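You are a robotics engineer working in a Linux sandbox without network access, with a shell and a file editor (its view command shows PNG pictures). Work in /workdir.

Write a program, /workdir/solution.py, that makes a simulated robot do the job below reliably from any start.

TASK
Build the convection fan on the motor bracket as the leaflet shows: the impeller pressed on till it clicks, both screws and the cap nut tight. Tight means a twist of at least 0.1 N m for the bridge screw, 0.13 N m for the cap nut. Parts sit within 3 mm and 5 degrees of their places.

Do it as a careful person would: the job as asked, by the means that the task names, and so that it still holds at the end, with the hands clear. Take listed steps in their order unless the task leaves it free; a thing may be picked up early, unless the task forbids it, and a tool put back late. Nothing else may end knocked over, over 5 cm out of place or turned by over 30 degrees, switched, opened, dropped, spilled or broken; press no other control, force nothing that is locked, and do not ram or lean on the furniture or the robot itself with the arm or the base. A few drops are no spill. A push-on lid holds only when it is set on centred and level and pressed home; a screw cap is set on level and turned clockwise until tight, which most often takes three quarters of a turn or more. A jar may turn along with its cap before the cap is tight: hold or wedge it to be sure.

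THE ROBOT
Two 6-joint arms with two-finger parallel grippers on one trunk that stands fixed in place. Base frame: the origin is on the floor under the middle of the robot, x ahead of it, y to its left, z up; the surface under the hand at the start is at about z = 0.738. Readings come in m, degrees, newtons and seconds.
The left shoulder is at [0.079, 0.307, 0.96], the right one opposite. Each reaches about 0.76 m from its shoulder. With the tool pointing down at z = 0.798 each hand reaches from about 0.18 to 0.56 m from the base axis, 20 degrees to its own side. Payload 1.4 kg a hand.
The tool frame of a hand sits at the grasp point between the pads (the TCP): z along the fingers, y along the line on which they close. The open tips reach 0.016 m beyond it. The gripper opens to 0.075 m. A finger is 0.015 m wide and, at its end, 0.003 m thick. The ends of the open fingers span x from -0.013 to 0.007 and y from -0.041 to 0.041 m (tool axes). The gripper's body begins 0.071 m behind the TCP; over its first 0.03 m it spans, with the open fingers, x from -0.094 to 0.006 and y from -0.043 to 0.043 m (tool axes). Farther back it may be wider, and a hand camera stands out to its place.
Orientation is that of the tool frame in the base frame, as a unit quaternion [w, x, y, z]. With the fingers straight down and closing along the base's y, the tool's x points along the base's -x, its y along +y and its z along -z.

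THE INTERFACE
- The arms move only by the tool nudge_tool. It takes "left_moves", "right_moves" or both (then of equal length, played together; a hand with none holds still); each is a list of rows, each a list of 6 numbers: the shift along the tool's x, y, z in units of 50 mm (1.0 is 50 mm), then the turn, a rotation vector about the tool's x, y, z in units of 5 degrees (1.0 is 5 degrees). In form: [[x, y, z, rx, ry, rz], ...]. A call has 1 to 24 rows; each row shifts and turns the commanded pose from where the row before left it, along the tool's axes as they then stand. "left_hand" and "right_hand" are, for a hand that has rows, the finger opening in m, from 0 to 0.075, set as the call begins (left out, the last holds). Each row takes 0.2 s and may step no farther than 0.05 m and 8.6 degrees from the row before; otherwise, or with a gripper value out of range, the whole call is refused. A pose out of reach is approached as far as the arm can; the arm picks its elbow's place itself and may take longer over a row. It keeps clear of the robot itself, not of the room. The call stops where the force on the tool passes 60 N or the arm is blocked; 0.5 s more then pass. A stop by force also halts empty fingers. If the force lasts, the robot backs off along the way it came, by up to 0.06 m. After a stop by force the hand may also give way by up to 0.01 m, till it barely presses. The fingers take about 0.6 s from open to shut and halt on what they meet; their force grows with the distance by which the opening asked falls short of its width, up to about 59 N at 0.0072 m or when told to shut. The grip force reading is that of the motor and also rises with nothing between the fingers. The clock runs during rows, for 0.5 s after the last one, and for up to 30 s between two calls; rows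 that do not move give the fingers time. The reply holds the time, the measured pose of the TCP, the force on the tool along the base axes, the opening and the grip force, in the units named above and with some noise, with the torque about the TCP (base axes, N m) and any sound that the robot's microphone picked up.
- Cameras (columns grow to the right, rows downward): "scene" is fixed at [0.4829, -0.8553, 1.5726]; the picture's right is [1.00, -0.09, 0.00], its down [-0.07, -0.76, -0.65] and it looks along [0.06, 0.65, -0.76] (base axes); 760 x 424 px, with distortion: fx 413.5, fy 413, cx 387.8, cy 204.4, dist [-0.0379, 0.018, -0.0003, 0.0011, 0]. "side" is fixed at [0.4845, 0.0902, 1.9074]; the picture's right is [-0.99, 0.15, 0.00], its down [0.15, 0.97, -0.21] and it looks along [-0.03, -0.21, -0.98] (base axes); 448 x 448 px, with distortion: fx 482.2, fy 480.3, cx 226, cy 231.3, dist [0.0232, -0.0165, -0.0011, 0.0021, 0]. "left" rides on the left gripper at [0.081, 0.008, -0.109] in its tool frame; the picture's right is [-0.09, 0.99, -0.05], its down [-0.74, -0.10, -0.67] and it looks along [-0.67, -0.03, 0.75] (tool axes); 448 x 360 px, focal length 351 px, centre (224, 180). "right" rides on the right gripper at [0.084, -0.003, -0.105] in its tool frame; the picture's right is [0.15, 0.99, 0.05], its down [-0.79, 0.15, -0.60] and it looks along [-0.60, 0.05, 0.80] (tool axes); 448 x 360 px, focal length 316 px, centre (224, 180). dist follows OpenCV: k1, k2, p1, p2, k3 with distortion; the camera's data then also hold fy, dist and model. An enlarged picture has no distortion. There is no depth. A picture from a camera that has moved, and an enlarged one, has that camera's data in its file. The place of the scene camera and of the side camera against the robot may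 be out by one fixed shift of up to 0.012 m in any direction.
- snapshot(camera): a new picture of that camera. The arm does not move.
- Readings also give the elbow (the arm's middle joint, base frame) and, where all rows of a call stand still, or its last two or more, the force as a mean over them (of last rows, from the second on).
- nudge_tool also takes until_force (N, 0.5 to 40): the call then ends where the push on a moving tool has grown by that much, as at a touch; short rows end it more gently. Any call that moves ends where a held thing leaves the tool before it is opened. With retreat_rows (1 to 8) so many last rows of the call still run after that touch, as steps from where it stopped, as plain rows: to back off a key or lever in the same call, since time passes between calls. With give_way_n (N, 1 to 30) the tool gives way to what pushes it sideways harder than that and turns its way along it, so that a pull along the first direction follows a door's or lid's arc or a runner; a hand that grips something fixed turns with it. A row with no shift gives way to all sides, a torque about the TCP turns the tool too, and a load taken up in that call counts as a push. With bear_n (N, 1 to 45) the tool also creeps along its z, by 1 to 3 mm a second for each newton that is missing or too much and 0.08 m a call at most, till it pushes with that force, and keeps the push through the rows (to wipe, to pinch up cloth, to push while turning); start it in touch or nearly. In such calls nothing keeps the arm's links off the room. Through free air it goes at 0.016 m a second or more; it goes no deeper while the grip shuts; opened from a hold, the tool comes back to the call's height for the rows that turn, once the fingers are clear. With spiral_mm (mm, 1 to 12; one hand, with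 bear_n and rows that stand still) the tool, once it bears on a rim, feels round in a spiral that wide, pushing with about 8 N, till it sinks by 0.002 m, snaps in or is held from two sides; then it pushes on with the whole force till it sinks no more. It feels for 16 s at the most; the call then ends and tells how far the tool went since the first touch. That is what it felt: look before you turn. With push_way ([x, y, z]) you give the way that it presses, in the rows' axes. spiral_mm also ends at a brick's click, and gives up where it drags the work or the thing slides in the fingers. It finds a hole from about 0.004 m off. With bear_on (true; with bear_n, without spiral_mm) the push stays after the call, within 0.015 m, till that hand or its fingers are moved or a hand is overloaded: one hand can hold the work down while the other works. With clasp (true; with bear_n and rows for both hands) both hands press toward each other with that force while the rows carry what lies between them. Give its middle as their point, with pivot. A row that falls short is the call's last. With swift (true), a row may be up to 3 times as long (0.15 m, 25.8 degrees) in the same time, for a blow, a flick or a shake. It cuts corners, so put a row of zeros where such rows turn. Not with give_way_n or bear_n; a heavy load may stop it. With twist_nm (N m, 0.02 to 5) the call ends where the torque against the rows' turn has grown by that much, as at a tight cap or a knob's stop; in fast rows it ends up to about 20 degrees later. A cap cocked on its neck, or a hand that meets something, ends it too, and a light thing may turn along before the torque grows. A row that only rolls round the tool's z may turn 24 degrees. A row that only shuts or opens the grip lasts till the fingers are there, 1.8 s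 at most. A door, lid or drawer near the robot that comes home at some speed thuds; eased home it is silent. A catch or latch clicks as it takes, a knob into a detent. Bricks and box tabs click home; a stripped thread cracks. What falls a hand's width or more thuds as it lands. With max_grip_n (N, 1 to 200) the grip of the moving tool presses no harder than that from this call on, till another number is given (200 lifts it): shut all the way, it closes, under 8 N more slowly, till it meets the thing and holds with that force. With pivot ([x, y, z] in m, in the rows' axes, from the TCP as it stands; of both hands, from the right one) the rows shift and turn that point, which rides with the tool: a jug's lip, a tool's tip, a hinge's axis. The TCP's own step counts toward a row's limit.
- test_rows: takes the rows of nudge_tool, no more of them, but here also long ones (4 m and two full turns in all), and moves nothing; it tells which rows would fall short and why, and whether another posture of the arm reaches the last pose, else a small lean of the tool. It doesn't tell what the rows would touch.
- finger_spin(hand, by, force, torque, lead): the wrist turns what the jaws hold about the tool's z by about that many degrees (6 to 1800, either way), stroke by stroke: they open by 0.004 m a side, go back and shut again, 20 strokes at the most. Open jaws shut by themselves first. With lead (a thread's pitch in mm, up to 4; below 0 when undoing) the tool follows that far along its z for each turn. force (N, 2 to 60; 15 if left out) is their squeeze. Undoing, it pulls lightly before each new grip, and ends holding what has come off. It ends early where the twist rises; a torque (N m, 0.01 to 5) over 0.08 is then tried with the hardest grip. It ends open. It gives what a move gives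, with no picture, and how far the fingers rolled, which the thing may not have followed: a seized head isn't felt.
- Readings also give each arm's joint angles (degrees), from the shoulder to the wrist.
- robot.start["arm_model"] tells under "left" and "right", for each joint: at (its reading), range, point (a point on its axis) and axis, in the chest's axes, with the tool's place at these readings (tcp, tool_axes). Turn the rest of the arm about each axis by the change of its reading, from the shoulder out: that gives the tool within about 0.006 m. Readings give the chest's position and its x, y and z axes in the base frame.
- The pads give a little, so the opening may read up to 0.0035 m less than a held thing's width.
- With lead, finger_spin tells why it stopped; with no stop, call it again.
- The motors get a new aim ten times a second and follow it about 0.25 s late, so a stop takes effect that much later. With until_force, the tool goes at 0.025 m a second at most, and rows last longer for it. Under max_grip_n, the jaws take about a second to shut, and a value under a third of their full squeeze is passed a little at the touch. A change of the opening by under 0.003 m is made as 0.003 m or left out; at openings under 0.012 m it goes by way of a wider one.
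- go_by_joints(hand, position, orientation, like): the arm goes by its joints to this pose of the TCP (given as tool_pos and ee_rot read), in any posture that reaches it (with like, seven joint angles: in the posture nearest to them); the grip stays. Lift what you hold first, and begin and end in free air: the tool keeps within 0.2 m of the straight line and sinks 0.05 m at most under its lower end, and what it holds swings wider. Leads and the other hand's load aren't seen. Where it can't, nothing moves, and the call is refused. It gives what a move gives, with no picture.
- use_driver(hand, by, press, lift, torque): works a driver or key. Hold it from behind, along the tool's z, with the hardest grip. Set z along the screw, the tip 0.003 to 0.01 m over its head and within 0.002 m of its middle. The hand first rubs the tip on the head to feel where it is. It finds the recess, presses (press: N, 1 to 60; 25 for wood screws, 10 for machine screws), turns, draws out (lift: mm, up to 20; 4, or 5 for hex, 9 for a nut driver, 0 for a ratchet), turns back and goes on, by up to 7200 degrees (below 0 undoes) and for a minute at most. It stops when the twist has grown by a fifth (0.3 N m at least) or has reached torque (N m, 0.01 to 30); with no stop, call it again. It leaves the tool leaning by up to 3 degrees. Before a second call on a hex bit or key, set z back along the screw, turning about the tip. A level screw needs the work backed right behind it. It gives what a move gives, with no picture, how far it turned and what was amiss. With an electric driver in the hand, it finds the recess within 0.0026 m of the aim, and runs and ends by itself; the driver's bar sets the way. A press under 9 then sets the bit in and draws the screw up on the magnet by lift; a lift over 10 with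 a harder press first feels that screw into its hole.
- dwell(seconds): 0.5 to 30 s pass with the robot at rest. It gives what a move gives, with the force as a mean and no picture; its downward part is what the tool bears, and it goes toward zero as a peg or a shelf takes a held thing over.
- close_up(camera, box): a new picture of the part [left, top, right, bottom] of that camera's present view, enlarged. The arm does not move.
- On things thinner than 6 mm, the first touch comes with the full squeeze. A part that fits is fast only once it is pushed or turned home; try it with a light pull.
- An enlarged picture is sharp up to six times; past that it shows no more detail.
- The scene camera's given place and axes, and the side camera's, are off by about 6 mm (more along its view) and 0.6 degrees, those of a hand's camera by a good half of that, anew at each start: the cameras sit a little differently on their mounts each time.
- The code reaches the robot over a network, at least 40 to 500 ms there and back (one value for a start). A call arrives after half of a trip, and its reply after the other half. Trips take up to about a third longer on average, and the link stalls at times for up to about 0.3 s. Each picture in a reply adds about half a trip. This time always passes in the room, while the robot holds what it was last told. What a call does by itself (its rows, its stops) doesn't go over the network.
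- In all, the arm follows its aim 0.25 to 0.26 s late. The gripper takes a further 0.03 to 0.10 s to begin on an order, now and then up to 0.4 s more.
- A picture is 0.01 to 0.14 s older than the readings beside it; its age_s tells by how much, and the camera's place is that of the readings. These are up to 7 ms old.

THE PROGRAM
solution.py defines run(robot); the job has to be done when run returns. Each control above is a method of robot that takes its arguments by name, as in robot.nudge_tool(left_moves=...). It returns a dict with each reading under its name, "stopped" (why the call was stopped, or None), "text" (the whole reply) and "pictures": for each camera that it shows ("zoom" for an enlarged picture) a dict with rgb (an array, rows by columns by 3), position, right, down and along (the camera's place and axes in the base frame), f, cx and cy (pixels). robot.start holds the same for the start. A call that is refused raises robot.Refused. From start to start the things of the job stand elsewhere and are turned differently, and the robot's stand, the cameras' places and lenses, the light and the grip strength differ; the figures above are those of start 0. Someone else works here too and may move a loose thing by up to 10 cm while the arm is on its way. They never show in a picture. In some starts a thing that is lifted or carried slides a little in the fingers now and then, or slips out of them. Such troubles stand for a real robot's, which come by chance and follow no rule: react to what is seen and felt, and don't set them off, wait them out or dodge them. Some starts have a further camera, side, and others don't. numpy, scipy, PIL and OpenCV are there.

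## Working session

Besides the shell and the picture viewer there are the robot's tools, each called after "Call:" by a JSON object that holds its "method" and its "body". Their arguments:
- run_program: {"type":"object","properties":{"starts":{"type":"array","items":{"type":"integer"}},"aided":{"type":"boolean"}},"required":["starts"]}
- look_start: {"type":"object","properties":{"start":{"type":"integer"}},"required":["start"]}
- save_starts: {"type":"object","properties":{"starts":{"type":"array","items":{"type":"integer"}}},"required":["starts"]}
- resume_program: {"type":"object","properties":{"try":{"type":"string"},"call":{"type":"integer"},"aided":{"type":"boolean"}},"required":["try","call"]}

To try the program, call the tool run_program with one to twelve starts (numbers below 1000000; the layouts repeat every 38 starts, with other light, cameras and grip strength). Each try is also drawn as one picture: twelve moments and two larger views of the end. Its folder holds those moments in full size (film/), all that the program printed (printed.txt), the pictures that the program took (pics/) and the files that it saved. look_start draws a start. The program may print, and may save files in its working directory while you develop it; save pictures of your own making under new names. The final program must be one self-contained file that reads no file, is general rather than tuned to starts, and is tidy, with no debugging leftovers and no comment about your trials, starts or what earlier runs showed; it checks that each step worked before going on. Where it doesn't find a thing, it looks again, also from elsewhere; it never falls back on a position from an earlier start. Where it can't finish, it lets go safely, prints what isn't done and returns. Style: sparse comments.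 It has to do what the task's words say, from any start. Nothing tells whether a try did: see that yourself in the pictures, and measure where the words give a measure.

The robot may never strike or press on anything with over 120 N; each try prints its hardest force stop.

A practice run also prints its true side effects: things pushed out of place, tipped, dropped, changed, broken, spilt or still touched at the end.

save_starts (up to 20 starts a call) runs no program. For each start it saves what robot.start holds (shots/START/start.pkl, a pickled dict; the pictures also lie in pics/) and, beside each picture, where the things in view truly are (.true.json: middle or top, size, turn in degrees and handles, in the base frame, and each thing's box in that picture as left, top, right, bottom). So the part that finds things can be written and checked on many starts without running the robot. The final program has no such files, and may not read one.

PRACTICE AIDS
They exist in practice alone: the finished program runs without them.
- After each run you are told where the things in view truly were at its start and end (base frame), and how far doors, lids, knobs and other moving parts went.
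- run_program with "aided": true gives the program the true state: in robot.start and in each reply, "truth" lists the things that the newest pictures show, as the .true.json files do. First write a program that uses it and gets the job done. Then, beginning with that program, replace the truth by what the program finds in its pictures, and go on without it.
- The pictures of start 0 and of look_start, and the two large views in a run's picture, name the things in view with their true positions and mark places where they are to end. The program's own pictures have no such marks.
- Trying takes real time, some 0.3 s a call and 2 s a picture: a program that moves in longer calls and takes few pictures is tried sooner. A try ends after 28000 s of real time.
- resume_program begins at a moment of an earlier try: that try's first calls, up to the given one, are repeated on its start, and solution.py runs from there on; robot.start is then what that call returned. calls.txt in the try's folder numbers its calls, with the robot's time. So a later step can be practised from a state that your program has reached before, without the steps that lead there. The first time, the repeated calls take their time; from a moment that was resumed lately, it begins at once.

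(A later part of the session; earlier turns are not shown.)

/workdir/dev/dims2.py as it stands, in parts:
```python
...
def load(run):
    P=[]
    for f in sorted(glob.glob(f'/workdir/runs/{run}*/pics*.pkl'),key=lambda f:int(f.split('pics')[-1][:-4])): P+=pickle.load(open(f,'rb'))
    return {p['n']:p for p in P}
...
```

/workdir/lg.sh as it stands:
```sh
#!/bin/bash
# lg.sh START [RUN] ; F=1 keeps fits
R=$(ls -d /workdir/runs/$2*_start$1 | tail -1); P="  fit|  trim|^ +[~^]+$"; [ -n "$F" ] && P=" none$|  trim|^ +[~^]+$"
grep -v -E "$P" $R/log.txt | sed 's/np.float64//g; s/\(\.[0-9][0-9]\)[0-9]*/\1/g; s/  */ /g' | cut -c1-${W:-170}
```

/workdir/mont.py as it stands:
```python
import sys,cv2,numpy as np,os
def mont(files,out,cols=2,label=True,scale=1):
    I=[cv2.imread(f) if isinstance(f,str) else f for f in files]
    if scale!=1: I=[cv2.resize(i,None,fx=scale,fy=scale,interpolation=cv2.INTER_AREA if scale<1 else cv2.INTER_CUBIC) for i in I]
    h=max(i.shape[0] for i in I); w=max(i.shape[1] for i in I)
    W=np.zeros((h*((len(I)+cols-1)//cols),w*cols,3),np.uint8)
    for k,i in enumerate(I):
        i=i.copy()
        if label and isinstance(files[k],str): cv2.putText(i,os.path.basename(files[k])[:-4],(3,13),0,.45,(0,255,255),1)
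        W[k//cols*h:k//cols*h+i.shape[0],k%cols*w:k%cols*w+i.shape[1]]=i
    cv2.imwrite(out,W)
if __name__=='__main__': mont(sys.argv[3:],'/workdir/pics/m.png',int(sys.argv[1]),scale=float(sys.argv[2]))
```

```bash
cd /workdir && W=200 ./lg.sh 3 037 | sed -n '/MOUNT impeller/,$p' | grep -v "torque grew" | grep -v CHECKPOINT | cut -c1-150 | awk 'NR<16 || NR>22'; echo; W=200 ./lg.sh 4 037 | grep -B6 -A6 "TROUBLE.*held thing" | cut -c1-150;  echo; W=200 ./lg.sh 8 037 | grep -B4 -A4 "TROUBLE.*held thing" | cut -c1-150
```

```text
#802 MOUNT impeller right short 0.0 q [ 44.74 50.2 -29.33 68.09 1. 21.91]
#813 peck impeller 0 [-0.13 -0.2 -1.32] [-0.9, -1.5, 0.9] T(-2,0,126 y-10 t0)
#814 wiggled [-1.24 -0.16 -0.6 ] T(-3,1,126 y-10 t1)
#816 peck impeller 1 [-0.15 -0.59 -1.38] [-0.9, -1.0, 1.9] T(-2,-1,126 y-9 t1)
#817 wiggled [-0.11 -0.15 -0.52] T(-2,-1,126 y-9 t1)
#823 peck impeller 2 [-0.19 -0.41 -0.42] [-2.3, -2.1, 1.4] T(-2,1,126 y-9 t1)
#824 wiggled [-0.58 -1.13 0.18] T(-2,2,126 y-9 t1)
#827 peck impeller 3 [-0.34 -0.84 -0.6 ] [-2.9, -2.8, 1.2] T(-2,1,126 y-9 t1)
#828 wiggled [ 0.77 -0.21 0.28] T(-1,1,126 y-9 t1)
#832 peck impeller 4 [-0.58 -0.51 -0.92] [-2.2, -3.7, 1.4] T(-1,2,126 y-9 t1)
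#833 wiggled [-2.07 -0.39 0.06] T(-3,3,126 y-9 t2)
#836 peck impeller 5 [ 0.06 -0.55 -5.1 ] [-2.6, -0.9, -0.3] T(-1,1,122 y-9 t1)
#838 slid 0.0 [0.81 1.46 0.22] [1.3, -0.3, 6.0] T(0,0,99 y-9 t0)
#839 press 8 [1.13 1.16 0.03] [-1.0, -0.7, 6.6] T(0,0,99 y-9 t0)
#840 REPLY nudge_tool None ['heard: snap']
#863 peck washer 0 [-1.15 -1.2 -6.99] [-2.6, -1.2, -0.3] T(-1,1,121 y34 t1)
#864 slid 0.0 [-3.14 -1.2 -0.89] [2.9, 2.3, 8.0] T(-3,2,113 y34 t0)
#870 seated True [ -0.13 -0.12 111.97] [ 0.27 -0.24] T(0,0,112 y33 t0)
#870 PLAN nut 0.12
#870 PICK nut [304.05 -83.22 733.69] left tilt 0.0 room 8.42 cost 0.00 Style(x=0, z=7, width=26.5, floor=0, cost=0, axis=None, turn=0, lean=0) q [-58.
#881 pick miss [ 1.12 0.56 -0.24]
#882 width 25.9 56.6 [([303, -86, 745], 114.0, 0)]
#883 MOUNT nut left short 0.0 q [-44.23 44.62 -23.81 68.82 1.24 7.61]
#894 peck nut 0 [-0.76 0.62 -4.88] [-1.6, 2.0, 0.7] T(0,0,122 y130 t0)
#894 slid 0.0 [-0.79 0.81 0.9 ] [-1.6, 2.0, 0.7] T(0,0,122 y130 t0)
#900 seated True [ 0.24 -0.03 122.29] [0.32 0.05] T(0,0,122 y130 t0)
#900 WEDGE [-121.14 48. -90. ] -133.42 1.65
#908 TIGHTEN left 71.80 -80.19
#915 stroke 0.14 True 142 [ -0.04 -0.46 120.57] 25.0 0.01 T(-1,-0,122 y-19 t0) -165.0 [([359, 14, 765], 66.0, 0)]
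#918 stroke 0.14 True 141 [ 0.43 -0.8 119.54] 25.9 0.03 T(-1,-1,122 y-171 t1) -172.0 [([359, 14, 765], 66.0, 0)]
#921 stroke 0.14 True 141 [ -0.4 -0.17 119.74] 25.0 0.06 T(-1,-0,121 y37 t0) -171.0 [([359, 14, 765], 66.0, 0)]
#924 stroke 0.14 True 141 [ 0.52 0.65 119.37] 25.6 0.06 T(-2,-1,121 y-113 t1) -172.0 [([359, 14, 765], 66.0, 0)]
#928 stroke 0.14 True 141 [ 0.65 -0.06 120.06] 25.9 0.03 T(-1,-2,120 y96 t1) -173.0 [([359, 14, 765], 66.0, 0)]
#931 stroke 0.14 True 142 [ 1.09 -1.45 119.28] 25.0 0.05 T(-0,-2,120 y-56 t1) -174.0 [([359, 14, 765], 66.0, 0)]
#934 stroke 0.14 True 141 [ 0.67 0.52 120.27] 25.6 0.04 T(-1,-2,120 y156 t1) -173.0 [([359, 14, 765], 66.0, 0)]
#937 stroke 0.14 True 141 [ 0.26 0.37 119.75] 25.9 0.03 T(-2,-1,119 y4 t1) -173.0 [([359, 14, 765], 66.0, 0)]
#941 stroke 0.14 True 141 [ 0.21 -0.09 119.23] 25.0 0.03 T(-1,-0,119 y-147 t0) -172.0 [([359, 14, 765], 66.0, 0)]
#944 stroke 0.14 True 141 [ 0.67 -0.24 120.07] 25.9 0.03 T(-1,-2,118 y62 t1) -173.0 [([359, 14, 765], 66.0, 0)]
#947 stroke 0.14 True 141 [ 0.56 0.32 119.78] 25.6 0.02 T(-2,-1,118 y-89 t1) -173.0 [([359, 14, 765], 66.0, 0)]
#950 stroke 0.14 True 141 [ 0.34 0.04 120.15] 25.3 0.02 T(-1,-2,117 y120 t1) -173.0 [([359, 14, 765], 66.0, 0)]
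#954 stroke 0.14 True 141 [ 1.24 -0.09 118.97] 25.9 0.03 T(-1,-1,117 y-30 t0) -173.0 [([359, 14, 765], 66.0, 0)]
#957 stroke 0.14 True 141 [ 0.82 -0.06 119.76] 25.6 0.02 T(-1,-2,117 y179 t1) -174.0 [([359, 14, 765], 66.0, 0)]
#962 stroke 0.14 False 82 [ 0.45 -2.93 118.94] 25.3 0.03 T(-2,-4,116 y99 t2) 171.0 [([359, 14, 765], 66.0, 0)]
#965 REPLY nudge_tool stopped in row 18 (left hand): the held thing left the tool; the commanded pose is now the measured one ['stopped in row 18 (lef
#967 TROUBLE the left arm was stopped: stopped in row 18 (left hand): the held thing left the tool; the commanded pose is now the measured one []
#975 WEDGE [-120.96 48. -90. ] -133.33 1.65
#981 TIGHTEN left 72.02 -95.97
#990 stroke 0.14 False 89 [ -2.99 -5.93 116.99] 25.0 0.04 T(-4,-3,116 y46 t2) 118.0 [([359, 14, 765], 66.0, 0)]
#995 stroke 0.14 False 120 [ -2.36 -3.05 118.81] 25.0 0.04 T(-4,-3,116 y-76 t3) -5.0 [([359, 14, 765], 66.0, 0)]
#999 stroke 0.14 True 154 [ -3.67 -2.27 118.87] 25.0 0.36 T(-4,-3,116 y157 t2) -132.0 [([359, 14, 765], 66.0, 0)]
#1004 stroke 0.14 False 121 [ -2.89 -3.64 118.8 ] 25.3 -0.01 T(-4,-4,116 y59 t3) 130.0 [([359, 14, 765], 66.0, 0)]
#1009 stroke 0.14 True 155 [ -3.07 -1.75 118.43] 25.3 0.35 T(-4,-3,116 y-67 t2) 5.0 [([359, 14, 765], 66.0, 0)]
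#1014 stroke 0.14 False 25 [ -4.03 -3.52 119.04] 25.0 0.04 T(-4,-4,116 y-66 t2) 5.0 [([359, 14, 765], 66.0, 0)]
#1019 stroke 0.18 False 23 [ -0.99 -4.83 119.27] 25.3 -0.01 T(-4,-4,116 y-66 t3) 5.0 [([359, 14, 765], 66.0, 0)]
#1023 tight True True [ -0.58 -0.78 115.83] T(-4,-4,116 y-54 t2)
#1025 DONE
#1027 real 5343.29 cpu 232.32

#850 PICK impeller [ 517.41 -376.07 732.51] right tilt 0.0 room 9.94 cost 0.00 Style(x=0, z=9, width=24, floor=2, cost=0, axis=None, turn=0, lean=0) q
#858 pick miss [ 0.51 -1.25 0.86]
#859 width 22.3 59.6 [([519, -377, 745], 141.0, 0)]
#860 CHECKPOINT
#860 MOUNT impeller right short 0.0 q [27.11 33.52 -0.4 54.43 1.03 0.86]
#861 REPLY nudge_tool stopped in row 8 (right hand): the held thing left the tool; the commanded pose is now the measured one ['heard: thud', 'stopped
#863 TROUBLE the right arm was stopped: stopped in row 8 (right hand): the held thing left the tool; the commanded pose is now the measured one []
#867 SEARCH impeller [array([ 0.54, -0.36, 0.88])] False [([527, -377, 744], 145.0, 0)]
#869 cand impeller [ 522.55 -367.73 733.24] 0.89
#870 confirm right impeller [ 524.14 -375.45 732.8 ] 0.77 0.96 520 1.00 0.00
#870 FOUND impeller [ 525.26 -374.81 742.07] 1.0 [([527, -377, 744], 145.0, 0)]
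#870 PLAN impeller 0.21
#870 PICK impeller [ 525.25 -374.82 733.07] right tilt 0.0 room 9.92 cost 0.00 Style(x=0, z=9, width=24, floor=2, cost=0, axis=None, turn=0, lean=0) q

#982 PICK impeller [441.05 487.39 745.49] left tilt 0.0 room 9.89 cost 0.00 Style(x=0, z=9, width=24, floor=2, cost=0, axis=None, turn=0, lean=0) q [ 
#988 pick miss [0.02 0.7 0.16]
#989 width 22.59 50.1 [([443, 486, 757], 180.0, 0)]
#990 REPLY nudge_tool stopped in row 7 (left hand): the held thing left the tool; the commanded pose is now the measured one ['stopped in row 7 (left 
#992 TROUBLE the left arm was stopped: stopped in row 7 (left hand): the held thing left the tool; the commanded pose is now the measured one []
#994 SEARCH impeller [array([0.44, 0.49, 0.78])] False [([446, 488, 757], -173.0, 0)]
#997 cand impeller [432.08 483.14 745.49] 0.93
#998 confirm left impeller [443.19 490.21 745.41] 0.79 1.00 513 1.00 0.00
#998 FOUND impeller [441.92 489.15 753.21] 1.0 [([446, 488, 757], -173.0, 0)]
--
#1209 stroke 0.14 False 177 [ -1.14 0.4 117.82] 25.2 0.03 T(-1,2,116 y-129 t1) -141.0 [([422, 104, 777], -128.0, 0)]
#1213 REPLY nudge_tool stopped in row 6 (left hand): the torque grew by the amount asked; the commanded pose is now the measured one ['stopped in row 
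#1215 stroke 0.14 False 9 [ -0.1 2.72 118.95] 25.2 0.04 T(-0,2,116 y-129 t1) -142.0 [([422, 104, 777], -128.0, 0)]
#1218 REPLY nudge_tool stopped in row 15 (left hand): the held thing left the tool; the commanded pose is now the measured one ['stopped in row 15 (le
#1220 TROUBLE the left arm was stopped: stopped in row 15 (left hand): the held thing left the tool; the commanded pose is now the measured one []
#1226 WEDGE [-120.69 65. -90. ] -131.63 0.81
#1229 TROUBLE the impeller cannot be made out []
#1229 Traceback (most recent call last):
 File "solution.py", line 2397, in run
```

```bash
cd /workdir && cat > dev/tru.py <<'E'
import pickle,sys,numpy as np,glob
np.set_printoptions(suppress=True,precision=1,linewidth=200)
C,F=pickle.load(open(f'runs/{sys.argv[1]}_start{sys.argv[2]}/log.pkl','rb'))
for N in map(int,sys.argv[3:]):
    n,T=[(n,r['truth']) for n,_,_,r in C if n<=N and 'truth' in r and any(t['name']=='motor bracket' for t in r['truth'])][-1]
    b=next(t for t in T if t['name']=='motor bracket'); a=np.radians(b['yaw']); R=np.array([[np.cos(a),np.sin(a),0],[-np.sin(a),np.cos(a),0],[0,0,1]])
    print(n,b['centre'],b['yaw'],b['tilt'],'; '.join(f"{t['name'].split()[-1]} {(R@(np.array(t['centre'])-b['centre'])*1000+[0,0,29]).round(0)} t{t['tilt']}" for t in T if np.linalg.norm(np.array(t['centre'][:2])-b['centre'][:2])<.1 and t is not b))
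E
python3 dev/tru.py 037 3 812 846 910 975 1023; ls runs/037_start3 | grep -v "^f[0-9]\|^state"; ls runs/037_start3/film
```

```text
812 [0.359, 0.014, 0.765] 66.0 0 spacer [-26.   0.  15.] t0; spacer [25. -1. 49.] t0; spacer [26. -0. 15.] t0; spacer [-26.  -1.  49.] t0; rotor [ 0.  0. 67.] t0; stator [16.  1. 38.] t0; bush [ 0.  0. 49.] t0; bridge [ 0.  0. 60.] t0; disc [ 0.  0. 79.] t1; collar [ 0.  0. 91.] t1; screw [-26.  -1.  63.] t0; screw [26. -0. 63.] t0; impeller [ -1.  -0. 138.] t0
846 [0.359, 0.014, 0.765] 66.0 0 spacer [-26.   0.  15.] t0; spacer [25. -1. 49.] t0; spacer [26. -0. 15.] t0; spacer [-26.  -1.  49.] t0; rotor [ 0.  0. 67.] t0; stator [16.  1. 38.] t0; bush [ 0. -1. 49.] t0; bridge [ 0.  0. 60.] t0; disc [ 0. -1. 79.] t1; collar [ 0.  0. 91.] t1; screw [-26.  -1.  63.] t0; screw [26. -0. 63.] t0; impeller [  0.   0. 107.] t0
910 [0.359, 0.014, 0.765] 66.0 0 spacer [-26.   0.  15.] t0; spacer [25. -1. 49.] t0; spacer [26. -0. 15.] t0; spacer [-26.  -1.  49.] t0; rotor [ 0.  0. 67.] t0; stator [16.  1. 38.] t0; bush [ 0.  0. 49.] t0; bridge [ 0.  0. 60.] t0; disc [ 0.  0. 79.] t1; collar [ 0.  0. 91.] t1; washer [ -0.   1. 114.] t0; screw [-26.  -1.  63.] t0; screw [26. -0. 63.] t0; impeller [  0.   0. 107.] t0; nut [  0.   0. 130.] t0
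975 [0.359, 0.014, 0.765] 66.0 0 spacer [-26.   0.  15.] t0; spacer [25. -1. 49.] t0; spacer [27. -1. 15.] t0; spacer [-26.  -1.  49.] t0; rotor [ 0. -1. 67.] t0; stator [16.  1. 38.] t0; bush [ 0.  0. 49.] t0; bridge [ 0.  0. 60.] t0; disc [ 0. -1. 79.] t1; collar [ 0.  0. 91.] t1; washer [  0.   0. 114.] t0; screw [-26.  -1.  63.] t0; screw [26. -0. 63.] t0; impeller [  0.  -1. 107.] t0; nut [  0.  -1. 124.] t0
1023 [0.359, 0.014, 0.765] 66.0 0 spacer [-27.  -1.  15.] t0; spacer [25. -1. 49.] t0; spacer [26. -2. 15.] t0; spacer [-26.  -1.  49.] t0; rotor [-1. -2. 67.] t2; stator [15.  0. 38.] t0; bush [-1. -2. 49.] t2; bridge [-1. -1. 60.] t0; disc [-2. -2. 79.] t2; collar [-2. -2. 91.] t2; washer [ -3.  -3. 114.] t2; screw [-26.  -1.  63.] t0; screw [25. -1. 63.] t0; impeller [ -3.  -3. 107.] t2; nut [ -4.  -4. 124.] t2
calls.txt
film
film.png
log.pkl
log.txt
pics
printed.txt
solution.py
00_0s.png
01_46s.png
02_106s.png
03_205s.png
04_387s.png
05_593s.png
06_817s.png
07_1060s.png
08_1313s.png
09_1615s.png
10_1987s.png
11_2328s.png
```

```bash
cd /workdir && F=1 W=190 ./lg.sh 1 037 | awk -F'[# ]' '$2>=514 && $2<=540' | grep -v "fit scene\|fit side\|CHECKP" | head -50; echo; W=190 ./lg.sh 3 037 | awk -F'[# ]' '$2>=557 && $2<=630' | grep -v CHECKP| cut -c1-160
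```

```text
#516 fit right bracket score 0.96 n 99 share 0.28 strain 0.6 d [-0.59 0.4 0.08] [-0.01 0.04 0.06]
#516 fit right stator score 0.52 n 327 share 0.74 strain 6.5 d [-0.05 -0.14 -0.29] [ 0.14 -0.03 0.01]
#516 fit right rotor score 0.72 n 66 share 0.36 strain 0.4 d [ 0.05 0.04 -0.08] [-0.27 0.03 0. ]
#516 fit right bridge score 0.96 n 175 share 0.89 strain 4.4 d [-0.03 -0.32 0.83] [ 0.14 0.47 -1.21]
#517 fit right bridge score 0.96 n 232 share 0.87 strain 0.6 d [-0.06 -0.07 0.14] [0. 0.18 0.02]
#517 fit right bracket score 0.96 n 104 share 0.23 strain 1.0 d [ 0.04 0.06 -0.04] [ 0.02 -0.03 0. ]
#517 fit right stator score 0.54 n 430 share 0.73 strain 1.7 d [-0.03 -0.03 -0.02] [ 0.01 -0.04 0.02]
#517 fit right rotor score 0.85 n 101 share 0.41 strain 0.4 d [ 0.01 0.04 -0. ] [ 0.04 -0.01 -0. ]
#517 seated True [-0.31 -0.17 55.93] [ 0.3 -0.64] T(-1,-1,56 y55 t0)
#517 PLAN screw 1.16
#517 PICK screw [366.78 161.38 735.1 ] left tilt 45.0 room 7.05 cost 0.58 Style(x=0, z=13.8, width=11, floor=0, cost=0, axis=None, turn=0, lean=0) q [-32.58 22.78 68.42 -46.18 -16.56 -16.9 ]
#519 TROUBLE the screw is not where it should be [([415, 183, 739], 18.0, 76), ([360, 164, 739], 124.0, 76)]
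#520 SEARCH screw [array([0.36, 0.16, 0.74])] False [([415, 183, 739], 18.0, 76), ([360, 164, 739], 124.0, 76)]
#522 cand screw [364.88 163.96 735.15] 1.07
#523 fit left screw score 0.72 n 212 share 1.00 strain 2.3 d [16.92 -1.24 -1.51] [ 0.97 -0.22 171.18]
#523 confirm left screw [365.4 162.72 733.63] 0.72 1.00 212 0.98 0.00
#523 FOUND screw [359.19 163.27 735.27] 0.2 [([415, 183, 739], 18.0, 76), ([360, 164, 739], 124.0, 76)]
#523 PLAN screw 1.16
#523 PICK screw [367.29 162.02 733.22] left tilt 45.0 room 7.49 cost 0.58 Style(x=0, z=13.8, width=11, floor=0, cost=0, axis=None, turn=0, lean=0) q [-32.39 23.73 68.37 -46.67 -16.45 -16.87]
#524 TROUBLE the screw is not where it should be [([415, 183, 739], 18.0, 76), ([360, 164, 739], 124.0, 76)]
#525 SEARCH screw [array([0.36, 0.16, 0.74])] False [([415, 183, 739], 18.0, 76), ([360, 164, 739], 124.0, 76)]
#527 fit left stator score 0.65 n 115 share 0.46 strain 4.9 d [-0.8 0.19 -1.8 ] [ 0.38 -0.07 -0.55]
#527 fit left bridge score 0.93 n 89 share 0.70 strain 2.3 d [ 0.24 -0.14 0.01] [-0.5 -0.42 -0.47]
#527 cand screw [365.11 163.88 735.15] 1.06
#528 fit left screw score 0.52 n 234 share 1.00 strain 1.7 d [16.88 -1.46 -1.36] [ -1.46 0.15 168.15]
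#528 confirm left screw [365.59 162.42 733.78] 0.52 1.00 234 0.88 0.00
#528 cand screw [298.17 158.39 735.15] 0.74
#529 fit left screw score 0.27 n 230 share 1.00 strain 2.6 d [ 7.23 11.73 -1.3 ] [ -0.09 -0.06 -87.76]
#529 confirm left screw [293.1 177.22 733.85] 0.27 1.00 230 0.79 0.00
#529 cand screw [290.21 137.13 735.15] 0.61
#530 fit left screw score 0.20 n 224 share 1.00 strain 0.3 d [ 8.29 8.45 -0.26] [ 0.2 0.23 -88.13]
#530 confirm left screw [290.3 153.78 734.89] 0.20 1.00 224 0.88 0.00
#532 fit left stator score 0.74 n 124 share 0.36 strain 13.0 d [ 1.27 -1. 1.27] [-0.65 0.03 0.6 ]
#532 cand screw [370.11 163.81 735.15] 1.0
#533 fit left screw score 0.60 n 185 share 1.00 strain 2.3 d [15.23 -0.33 -1.57] [ -0.08 0.11 173.37]
#533 confirm left screw [368.94 163.48 733.58] 0.60 1.00 185 1.00 0.00
#533 FOUND screw [360.68 164.41 735.79] 0.2 [([415, 183, 739], 18.0, 76), ([360, 164, 739], 124.0, 76)]
#533 PLAN screw 1.17
#533 PICK screw [368.82 163.45 733.74] left tilt 45.0 room 8.20 cost 0.60 Style(x=0, z=13.8, width=11, floor=0, cost=0, axis=None, turn=0, lean=0) q [-32.93 23.42 67.91 -45.84 -18.03 -19.1 ]
#534 TROUBLE the screw is not where it should be [([415, 183, 739], 18.0, 76), ([360, 164, 739], 124.0, 76)]
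#535 SEARCH screw [array([0.36, 0.16, 0.74])] False [([415, 183, 739], 18.0, 76), ([360, 164, 739], 124.0, 76)]
#537 fit left stator score 0.67 n 171 share 0.80 strain 3.8 d [ 0.52 1.1 -1.57] [0.02 0.34 0.41]
#537 fit left bridge score 0.85 n 89 share 0.90 strain 7.6 d [-0.21 0.2 0.48] [ 0.28 -0.44 -0.35]
#537 cand screw [367.42 163.96 735.15] 1.0
#538 fit left screw score 0.74 n 172 share 1.00 strain 1.8 d [16.85 -2.11 -0.44] [ -0.01 -0.08 171.24]
#538 confirm left screw [367.87 161.85 734.71] 0.74 1.00 172 0.96 0.00
#538 FOUND screw [359.89 162.68 735.74] 0.2 [([415, 183, 739], 18.0, 76), ([360, 164, 739], 124.0, 76)]
#538 PLAN screw 1.16
#538 PICK screw [367.99 161.43 733.7 ] left tilt 45.0 room 8.17 cost 0.58 Style(x=0, z=13.8, width=11, floor=0, cost=0, axis=None, turn=0, lean=0) q [-32.3 23.88 68.25 -46.73 -16.48 -17.13]
#539 TROUBLE the screw is not where it should be [([415, 183, 739], 18.0, 76), ([360, 164, 739], 124.0, 76)]

#557 tight True True [-26.12 0.49 53.23] T(-25,-0,55 y-34 t0)
#557 PLAN screw inf
#557 halfway screw 7 1.88 inf
#557 PICK screw [518.13 116.53 736.38] left tilt 16.0 room 10.00 cost 0.41 Style(x=0, z=13.8, width=11, floor=0, cost=0, axis=None, turn=0, lean=0) q [-21.36 60
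#564 pick miss [-0.39 -0.27 0.13]
#565 width 9.6 56.8 [([348, -10, 799], -34.0, 0), ([524, 116, 741], 116.0, 76)]
#566 SET DOWN screw [401.8 160. 735.96] 0.24 q [-22.09 35.98 21.35 17.57 -4.63 -21.78]
#571 lower [ 0.94 0.33 -0.1 ] [-0.7, 1.2, 2.1] [([348, -10, 799], -34.0, 0), ([408, 156, 741], 74.0, 75)]
#572 lower [ 0.89 0.48 -0.31] [-1.0, 0.3, 3.0] [([348, -10, 799], -34.0, 0), ([409, 156, 741], 74.0, 75)]
#577 PLAN screw 1.31
#577 PICK screw [403.66 160.97 735.96] left tilt -18.0 room 10.00 cost 0.11 Style(x=0, z=13.8, width=11, floor=0, cost=0, axis=None, turn=0, lean=0) q [-17.73 6
#579 TROUBLE the screw is not where it should be [([348, -10, 799], -34.0, 0), ([409, 156, 740], 75.0, 76)]
#580 SEARCH screw [array([0.41, 0.16, 0.74])] False [([348, -10, 799], -34.0, 0), ([409, 156, 740], 75.0, 76)]
#582 cand screw [401.57 161.08 735.96] 1.08
#583 confirm left screw [401.55 161.07 734.52] 0.61 1.00 236 0.98 0.00
#583 FOUND screw [409.48 160.88 736. ] 0.2 [([348, -10, 799], -34.0, 0), ([409, 156, 740], 75.0, 76)]
#583 PLAN screw 1.32
#583 PICK screw [401.29 161.02 733.95] left tilt -18.0 room 7.93 cost 0.11 Style(x=0, z=13.8, width=11, floor=0, cost=0, axis=None, turn=0, lean=0) q [-17.47 66
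#585 TROUBLE the screw is not where it should be [([348, -10, 799], -34.0, 0), ([409, 156, 740], 75.0, 76)]
#586 SEARCH screw [array([0.41, 0.16, 0.74])] False [([348, -10, 799], -34.0, 0), ([409, 156, 740], 75.0, 76)]
#588 cand screw [402.85 160.19 735.96] 1.03
#589 confirm left screw [403.02 159.81 734.6 ] 0.52 1.00 244 0.90 0.00
#589 cand screw [691.5 38.37 735.96] 0.63
#590 confirm left screw [696.06 35.16 739.23] 0.24 0.40 59 1.00 0.00
#590 cand screw [700.79 69.76 735.96] 0.54
#591 confirm left screw [706.46 69.97 738.22] 0.17 0.55 83 0.94 0.00
#593 cand screw [401.74 159.58 735.96] 1.12
#594 confirm left screw [401.65 159.45 734.72] 0.61 1.00 219 0.73 0.00
#594 FOUND screw [409.64 158.87 736.05] 0.2 [([348, -10, 799], -34.0, 0), ([409, 156, 740], 75.0, 76)]
#594 PLAN screw 1.31
#594 PICK screw [401.45 159.12 734. ] left tilt -18.0 room 10.00 cost 0.11 Style(x=0, z=13.8, width=11, floor=0, cost=0, axis=None, turn=0, lean=0) q [-18.02 66
#599 TROUBLE the screw cannot be made out between the fingers []
#601 PLAN screw 3.31
#601 halfway screw 10 1.31 1.31
#601 PICK screw [401.53 159.3 734.41] left tilt -18.0 room 10.00 cost 2.11 Style(x=0, z=13.8, width=11, floor=0, cost=0, axis=None, turn=0, lean=0) q [-17.98 66
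#603 TROUBLE the screw is not where it should be [([348, -10, 799], -34.0, 0), ([409, 156, 740], 75.0, 76)]
#604 SEARCH screw [array([0.41, 0.16, 0.74])] False [([348, -10, 799], -34.0, 0), ([409, 156, 740], 75.0, 76)]
#606 cand screw [404.07 159.15 735.96] 1.08
#607 confirm left screw [403.92 159.49 734.57] 0.60 1.00 236 0.90 0.00
#607 FOUND screw [411.66 159.44 736.12] 0.2 [([348, -10, 799], -34.0, 0), ([409, 156, 740], 75.0, 76)]
#607 PLAN screw 3.31
#607 halfway screw 10 1.31 1.31
#607 PICK screw [403.46 159.61 734.07] left tilt -18.0 room 9.66 cost 2.11 Style(x=0, z=13.8, width=11, floor=0, cost=0, axis=None, turn=0, lean=0) q [-17.8 67.
#612 TROUBLE the screw cannot be made out between the fingers []
#614 PLAN screw 5.32
#614 halfway screw 10 1.34 3.32
#614 PICK screw [401.19 160.08 734.34] left tilt 8.0 room 10.00 cost 0.04 Style(x=0, z=13.8, width=11, floor=0, cost=0, axis=None, turn=0, lean=0) q [-20.88 41.
#623 pick miss [-1.48 0.09 1.55]
#624 width 9.6 56.4 [([348, -10, 799], -34.0, 0), ([409, 155, 740], 72.0, 76)]
#625 SET DOWN screw [392.9 164.1 735.96] 0.24 q [-23.11 39.99 13.98 27.9 2.18 6.36]
#630 lower [ 0.61 -0.15 -1.44] [0.4, 0.0, 2.0] [([348, -10, 799], -34.0, 0), ([399, 156, 741], 44.0, 75)]
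```

```bash
cd /workdir && cat src/d_vision.py src/g_world.py
```

```text
# ---------------------------------------------------------------- pictures

# The ranges of lightness, greenness and warmth against the bench.
TONES = {'bench': ((-0.6, 0.3), (-0.35, 1.2), (-0.09, 0.09)), 'dark': ((-9, -0.5), (-2.5, 0.25), (-0.12, 0.14)),
         'black': ((-9, -0.1), (-2.5, -0.5), (-0.12, 0.14)), 'steel': ((-9, 9), (-2.2, -0.35), (-0.1, 0.2)),
         'grey': ((-0.3, 9), (-2.2, -0.4), (-0.12, 0.16)), 'white': ((-0.15, 9), (-2.2, -0.35), (-0.1, 0.18)),
         'blue': ((-9, 9), (-9, 9), (-9, -0.14)), 'brass': ((-9, 9), (-0.3, 9), (0.2, 9)),
         'copper': ((-9, 9), (-9, 9), (0.25, 9)), 'red': ((-0.7, 9), (-9, -1.3), (0.25, 9))}


class View:
    """A picture, freed of distortion, with its camera's frame and the bench's colour in that camera's other pictures."""

    def __init__(self, picture, frame, greens):
        self.frame, self.greens, self.f = frame, greens, picture['f']
        self.centre = np.array([picture['cx'], picture['cy']]) - 0.5
        self.rgb = np.asarray(picture['rgb'], np.uint8)
        if 'dist' in picture:
            ideal = np.array([[self.f, 0, self.centre[0]], [0, self.f, self.centre[1]], [0, 0, 1]])
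            lens = ideal.copy()
            lens[1, 1] = picture.get('fy', self.f)
            self.rgb = cv2.undistort(self.rgb, lens, np.array(picture['dist'], float), None, ideal)
        self.size = np.array(self.rgb.shape[1::-1])
        self.soft = cv2.GaussianBlur(self.rgb.astype(np.float32) + 25, (0, 0), 0.7)
        self.maps = {}

    def pixels(self, points):
        return points[..., :2] / np.maximum(points[..., 2:], 1e-3) * self.f + self.centre

    def inside(self, pixels, border=3):
        return ((pixels > border) & (pixels < self.size - 1 - border)).all(-1)

    def project(self, T, points, ways):
        """Pixels and normals of edge points."""
        u = self.pixels(apply(T, points))
        t = self.pixels(apply(T, points + ways * 1e-5)) - u
        return u, t[:, ::-1] * [1, -1] / (norm(t, axis=1)[:, None] + 1e-15)

    def nearest_edges(self, u, normals, reach):
        """For each pixel, the offset along its normal to the likeliest edge, and that edge's clearness."""
        steps = np.arange(-2 * reach - 2, 2 * reach + 3) * 0.5
        line = u[:, None] + steps[None, :, None] * normals[:, None]
        along = normals[:, None, ::-1] * [-1, 1]
        colour = sum(cv2.remap(self.soft, (line + k * along).astype(np.float32), None, cv2.INTER_CUBIC,
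                               borderMode=cv2.BORDER_REPLICATE) for k in (-2.4, -1.2, 0, 1.2, 2.4))
        slope = norm(colour[:, 2:] - colour[:, :-2], axis=2) / colour.mean((1, 2))[:, None]
        before, here, after, steps = slope[:, :-2], slope[:, 1:-1], slope[:, 2:], steps[2:-2]
        clear = ((here > before) & (here >= after)) * here ** 2 / (here ** 2 + 0.05 ** 2)
        rows, best = np.arange(len(u)), (clear * here ** 0.25 * np.exp(-2 * (steps / reach) ** 2)).argmax(1)
        a, b, c = before[rows, best], here[rows, best], after[rows, best]
        return steps[best] + np.clip(0.25 * (a - c) / np.minimum(a - 2 * b + c, -1e-6), -0.25, 0.25), clear[rows, best]

    def edge_maps(self, shrink):
        """Eight maps of how clearly an edge with that normal runs through each pixel."""
        if shrink not in self.maps:
            image = cv2.GaussianBlur(np.log(self.soft), (0, 0), 0.5 * shrink)[::shrink, ::shrink]
            gx, gy = cv2.Sobel(image, -1, 1, 0) / 8, cv2.Sobel(image, -1, 0, 1) / 8
            xx, xy, yy = (gx * gx).sum(2), (gx * gy).sum(2), (gy * gy).sum(2)
            maps = []
            for a in np.arange(8) * np.pi / 8:
                across = xx * np.cos(a) ** 2 + xy * np.sin(2 * a) + yy * np.sin(a) ** 2
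                clear = across / (across + 5 * (xx + yy - across) + 0.3 * cv2.dilate(xx + yy, None) + 0.025 ** 2)
                clear = clear.astype(np.float32)
                maps.append(cv2.GaussianBlur(clear, (0, 0), 0.8) - 0.5 * cv2.blur(clear, (15, 15)))
            self.maps[shrink] = np.array(maps)
        return self.maps[shrink]

    def tones(self):
        """For each tone, the pixels that have it, judged against the green bench round them."""
        red, green, blue = cv2.split(np.log(self.soft - 13))
        colour = np.dstack([(red + green + blue) / 3, green - (red + blue) / 2, (red - blue) / 2])
        small = cv2.resize(colour, None, fx=0.25, fy=0.25, interpolation=cv2.INTER_AREA)
        bare = abs(small[..., 2] + 0.05) < 0.2
        if bare.mean() > 0.1:
            bare &= small[..., 1] > np.percentile(small[bare, 1], 88) - 0.05
            self.greens.append(np.median(small[bare], 0))
        usual = np.median(self.greens or [(4.8, 0.18, 0)], 0).astype(np.float32)
        bare = ((small[..., 1] > 0.81 * usual[1] - 0.034) & (abs(small[..., 2] - usual[2]) < 0.12))[..., None]
        sums = cv2.GaussianBlur(np.dstack([small * bare, bare]), (0, 0), 10)
        ground = cv2.resize((sums[..., :3] + 0.02 * usual) / (sums[..., 3:] + 0.02), colour.shape[1::-1])
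        colour -= ground
        colour[..., 1] /= 0.5 * ground[..., 1] + 0.09
        tones = {tone: cv2.inRange(colour, *zip(*ranges)) > 0 for tone, ranges in TONES.items()}
        tones['steel'] |= tones['dark']
        tones['black'] |= tones['dark']
        return tones

    def slide(self, u, normals, reach, shrink):
        """How well an outline matches at each shift up to reach: the shifts and their scores."""
        maps, n = self.edge_maps(shrink), int(np.ceil(reach / shrink))
        kinds = np.round(np.arctan2(normals[:, 1], normals[:, 0]) / np.pi * 8).astype(int) % 8
        total = np.zeros((2 * n + 1, 2 * n + 1), np.float32)
        for kind, (x, y) in zip(kinds, np.round(u / shrink).astype(int).tolist()):
            x0, y0 = max(x - n, 0), max(y - n, 0)
            piece = maps[kind, y0:max(y + n + 1, 0), x0:max(x + n + 1, 0)]
            if piece.size:
                total[y0 - y + n:y0 - y + n + piece.shape[0], x0 - x + n:x0 - x + n + piece.shape[1]] += piece
        return np.stack(np.meshgrid(*[np.arange(-n, n + 1) * shrink] * 2), -1), total / len(u)


def outline(shapes, T, gap):
    """Points and directions of the edges that a camera sees of shapes at pose T in its frame."""
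    eye = inv(T)[:3, 3]
    edges = [shape.edges(eye, gap) for shape in shapes]
    points, ways = np.vstack([e[0] for e in edges]), np.vstack([e[1] for e in edges])
    keep = ~covered(shapes, eye, points, -0.03 * MM)
    return points[keep], ways[keep]


def covered(shapes, eye, points, margin):
    hidden = np.zeros(len(points), bool)
    for shape in shapes:
        if getattr(shape, 'solid', True):
            hidden |= shape.hides(eye, points, margin)
    return hidden


def pixel_rates(view, T, points, normals):
    """How the pixels move along their normals with a twist of the thing."""
    p = apply(T, points)
    pull = np.column_stack([normals, -(normals * p[:, :2]).sum(1) / p[:, 2]]) * (view.f / p[:, 2:]) @ T[:3, :3]
    return np.hstack([pull, np.cross(points, pull)])


class Fit:
    """The pose in a camera's frame at which a drawing best matches the picture's edges, near an expected pose."""

    def __init__(self, view, shapes, T, expected, spread_, hidden, reaches):
        self.T, self.expected, self.score, self.count = T, expected, 0.0, 0
        stiff = inv(spread_ + np.eye(6) * 1e-12)
        for k, reach in enumerate(reaches):
            scale = view.f / T[2, 3]
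            if k % 3 == 0:
                points, ways = outline(shapes, T, 4 / scale)
                keep = view.inside(view.pixels(apply(T, points))) & ~hidden(apply(T, points))
                points, ways, self.share = points[keep], ways[keep], keep.mean()
                if len(points) < 10:
                    return
            u, normals = view.project(T, points, ways)
            miss, clear = view.nearest_edges(u, normals, reach)
            rates, home, x = pixel_rates(view, T, points, normals), untwist(inv(T) @ expected), np.zeros(6)
            noise = np.hypot(0.3, 0.07 * MM * scale)
            width = max(reach / 4, 1.3 * noise)
            ray = np.append(points.mean(0) - inv(T)[:3, 3], np.zeros(3)) * 0.12 * MM * scale / norm(u.std(0))
            left = miss
            for _ in range(4):
                weight = clear / (1 + (left / width) ** 2) ** 1.5 / noise ** 2 / (1.5 + len(u) / 80)
                info, pull = rates.T @ (rates * weight[:, None]), rates.T @ (weight * miss)
                sizing = np.outer(ray, ray) / (1 + ray @ info @ ray)  # a small error of size looks like one of distance
                self.info, self.pull = info - info @ sizing @ info, pull - info @ sizing @ pull
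                x = solve(self.info + stiff, self.pull + stiff @ home)
                left = miss - rates @ (x + sizing @ (pull - info @ x))
            T = T @ twist(x)
        self.T, self.pull, self.count = T, self.pull - self.info @ x, len(u)
        self.score = np.mean(clear * (abs(left) < 0.5 + 1.2 * noise))
        self.strain = (home - x) @ stiff @ (home - x)

    def good(self, least):
        return self.score > least and self.strain < 40 and self.count > 24


def match(view, shapes, guesses, hidden):
    """Searches round each guessed pose, as far as its spread allows, and gives the best Fit or None."""
    starts = []
    for T, spread_ in guesses:
        points, ways = outline(shapes, T, 4 * T[2, 3] / view.f)
        rates = pixel_rates(view, T, np.tile(points.mean(0), (2, 1)), np.eye(2))
        blur = rates @ spread_ @ rates.T + np.eye(2)
        reach = min(3.5 * np.sqrt(np.linalg.eigvalsh(blur)[1]), 200)
        u, normals = view.project(T, points, ways)
        keep = view.inside(u, -reach / 3) & ~hidden(apply(T, points))
        if keep.sum() < 10:
            continue
        shrink = int(np.clip(np.ptp(u[keep], axis=0).max() / 70, 1, max(1, min(reach / 8, 3))))
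        shifts, score = view.slide(u[keep], normals[keep], reach, shrink)
        score -= 0.004 * ((shifts @ inv(blur)) * shifts).sum(-1)
        peaks = score >= cv2.dilate(score, np.ones((5, 5), np.uint8))
        for k in np.argsort(-score[peaks])[:2]:
            step = spread_ @ rates.T @ solve(blur, shifts[peaks][k])
            starts.append((score[peaks][k], T @ twist(step), T, spread_, shrink))
    starts.sort(key=lambda start: -start[0])
    fits = [Fit(view, shapes, T, home, spread_, hidden, (3 + 2 * shrink, 2 + 2 * shrink, 3 + shrink, 4, 3, 3))
            for score, T, home, spread_, shrink in starts[:min(2 + len(guesses) // 3, 6)] if score > 0.7 * starts[0][0]]
    return max((fit for fit in fits if fit.count), key=lambda fit: fit.score - 0.003 * fit.strain, default=None)


# ---------------------------------------------------------------- the bench

CELL, CORNER = 4 * MM, np.array([0.16, -0.8])


def cells(points):
    return ((points[..., :2] - CORNER) / CELL).round().clip(0, [199, 399]).astype(np.int32)


class Bench:
    """The cameras, the arms and the things, and the ways to measure where they are."""

    def __init__(self, robot):
        self.robot, self.belief, self.things = robot, Belief(), []
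        self.top = Frame(self.belief, None, pose(UP * 0.738), deviations(0, 8, 0.05, 0))
        self.arms = [Arm(robot, side, self.belief) for side in ('left', 'right')]
        self.arms[1].partner, self.arms[0].partner = self.arms
        self.lenses = robot.start['pictures']
        self.cameras = {arm.side: arm.camera for arm in self.arms}
        self.clutter = np.array(list(itertools.product(np.arange(0.5, 0.8, 0.01), np.arange(-0.7, 0.7, 0.01), [0.98])))
        self.shore, self.failed, self.eyes, self.greens = None, [], [], {name: [] for name in self.lenses}
        self.fixed = [name for name in self.lenses if name not in self.cameras]
        for name in self.fixed:
            self.cameras[name] = Frame(self.belief, None, camera_pose(self.lenses[name]), deviations(8, 11, 0.6, 0.6))

    def level(self):
        return self.top.place()[2]

    def inland(self, points):
        """How far points are from the edge of the bench."""
        x, y = np.moveaxis(cells(points), -1, 0)
        return self.shore[y, x]

    def add(self, kind, T, errors):
        thing = Thing(kind, self.belief, self.top, inv(self.top.pose()) @ T, np.zeros(6))
        thing.loosen(thing.doubt(errors, pivot=thing.middle * [1, 1, thing.kind == 'screw']))
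        self.things.append(thing)
        return thing

    def forget(self, thing):
        self.things.remove(thing)
        if thing.own[-1] == len(self.belief.x) - 1:
            self.belief.x, self.belief.P = self.belief.x[:-6], self.belief.P[:-6, :-6]

    def shoot(self, camera, box=None):
        if box is None:
            picture = self.robot.snapshot(camera=camera)['pictures'][camera]
        else:
            picture = self.robot.close_up(camera=camera, box=[int(round(b)) for b in box])['pictures']['zoom']
        for arm in self.arms:
            if arm.side == camera:
                axes = (camera_pose(picture) @ inv(arm.mount))[:3, :3]
                arm.q = inverse(pose(picture['position'] - axes @ arm.mount[:3, 3], axes), arm.base)
        return View(picture, self.cameras[camera], self.greens[camera])

    def zoom(self, camera, point, radius):
        """An enlarged picture of a ball round the point, or None if that is out of sight."""
        lens = self.lenses[camera]
        size, p = np.array(np.shape(lens['rgb'])[1::-1]), apply(inv(self.cameras[camera].pose()), point)
        u = p[:2] / max(p[2], 1e-3)
        u = u * (1 + lens.get('dist', [0])[0] * min(u @ u, 1)) * lens['f'] + [lens['cx'], lens['cy']]
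        if (u < 0).any() or (u > size).any():
            return None
        half = size / 2 * np.clip(2 * radius / p[2] * lens['f'] / size.min(), 1 / 6, 1)
        if half[0] > 0.45 * size[0]:
            return self.shoot(camera)
        u = np.clip(u, half, size - half)
        return self.shoot(camera, np.concatenate([u - half, u + half]))

    def hider(self, view, *ignored):
        """A test for whether points in the camera's frame are hidden by the hands or by other things."""
        C = view.frame.pose()
        others = [(thing, inv(thing.pose()) @ C) for thing in self.things if thing not in ignored]

        def hidden(points):
            out = np.zeros(len(points), bool)
            rays = points / norm(points, axis=1)[:, None]
            for thing, T in others:
                middle = apply(inv(T), thing.middle)
                if (middle @ middle - (rays @ middle) ** 2).min() < (thing.size + 2 * MM) ** 2:
                    out |= covered(thing.shapes, T[:3, 3], apply(T, points - rays * 0.8 * MM), 0.3 * MM)
            for arm in self.arms:
                out |= arm.hides(C[:3, 3], apply(C, points), arm.camera is view.frame)
            return out
        return hidden

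    def take(self, view, frame, fit):
        slots = sorted(set(view.frame.slots()) ^ set(frame.slots()))
        self.belief.learn(lambda: untwist(inv(view.frame.pose() @ fit.T) @ frame.pose()), slots, fit.info, fit.pull)

    def compare(self, view, thing, doubt=0, turn=0):
        T, spread_ = self.belief.relation(view.frame, thing)
        if T[2, 3] < 0.03:
            return None
        guesses = []
        for M in thing.turns(turn):
            R = np.kron(np.eye(2), M[:3, :3])
            guesses.append((T @ M, R.T @ spread_ @ R + doubt))
        return match(view, thing.shapes, guesses, self.hider(view, thing))

    def measure(self, view, thing, doubt=None, least=0.45, turn=0):
        """Looks for a thing at its expected place, or shifted and turned, and learns from it. Tells if it is there."""
        if view is None:
            return False
        fit = self.compare(view, thing)
        if doubt is not None and (fit is None or fit.score < 0.8 or fit.strain > 20):
            shifted = self.compare(view, thing, doubt, turn)
            if shifted and shifted.good(least) and not (fit and fit.good(shifted.score - 0.07) and fit.strain < 25):
                thing.loosen(doubt)
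                thing.T, fit = inv(thing.parent.pose()) @ view.frame.pose() @ shifted.expected, shifted
        if fit and fit.good(least):
            self.take(view, thing, fit)
            return True
        return False

    def measure_fingers(self, arm, view):
        guess = self.belief.relation(view.frame, arm)
        fit = match(view, finger_lines(arm.width), [guess], lambda points: np.zeros(len(points), bool))
        if fit and fit.score > 0.5:
            self.take(view, arm, fit)
```

```bash
cd /workdir && F=1 W=190 ./lg.sh 3 037 | grep -E "^#(57[6-9]|585|59[5-9]|603|61[0-2]) fit" | grep screw; R=runs/037_start3; python3 mont.py 3 1 $R/f0579.jpg $R/f0583.jpg $R/f0585.jpg $R/f0596.jpg $R/f0599.jpg $R/f0603.jpg
```

```text
#577 fit left screw score 0.52 n 237 share 1.00 strain 0.3 d [ 0.66 0.31 -0.1 ] [ 0. 0. -1.36]
#577 fit left screw score 0.52 n 237 share 1.00 strain 0.1 d [ 0.71 0.31 -0.16] [ 0. 0.01 -1.37]
#579 fit left screw score 0.43 n 240 share 1.00 strain 4.7 d [-2.66 0.11 -0.32] [ 0.02 0.07 -0.02]
#579 fit left screw score 0.42 n 240 share 1.00 strain 0.3 d [-2.67 0.1 -0.25] [ 0. -0.02 0.09]
#585 fit left screw score 0.44 n 240 share 1.00 strain 0.6 d [-0.18 -0.65 -0.83] [ 0.01 0.04 -0.18]
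#585 fit left screw score 0.44 n 240 share 1.00 strain 0.1 d [-0.17 -0.61 -0.9 ] [ 0. 0.06 -0.46]
#596 fit left screw score 0.46 n 240 share 1.00 strain 1.1 d [-0.04 1.15 0.12] [0.02 0.08 0.2 ]
#596 fit left screw score 0.46 n 239 share 1.00 strain 0.2 d [ 0.07 1.05 -0.68] [0.01 0.08 0.52]
#599 fit left screw score 0.41 n 239 share 1.00 strain 1.1 d [0.38 0.69 0.24] [ 0.01 -0.05 -0.03]
#599 fit left screw score 0.44 n 239 share 1.00 strain 0.6 d [ 0.46 0.73 -0.11] [ 0.01 -0.04 -0.51]
#603 fit left screw score 0.39 n 240 share 1.00 strain 2.5 d [ 0.02 2.12 -0.4 ] [ 0.17 0.11 -0.05]
#603 fit left screw score 0.37 n 240 share 1.00 strain 0.3 d [ 0.05 2.86 -0.39] [ 0.03 0.08 -1.1 ]
#612 fit left screw score 0.42 n 230 share 1.00 strain 0.5 d [0.4 0.24 0.26] [-0.01 -0.04 -0.01]
#612 fit left screw score 0.44 n 230 share 1.00 strain 0.1 d [0.44 0.26 0.11] [-0.01 -0.04 -0.15]
```

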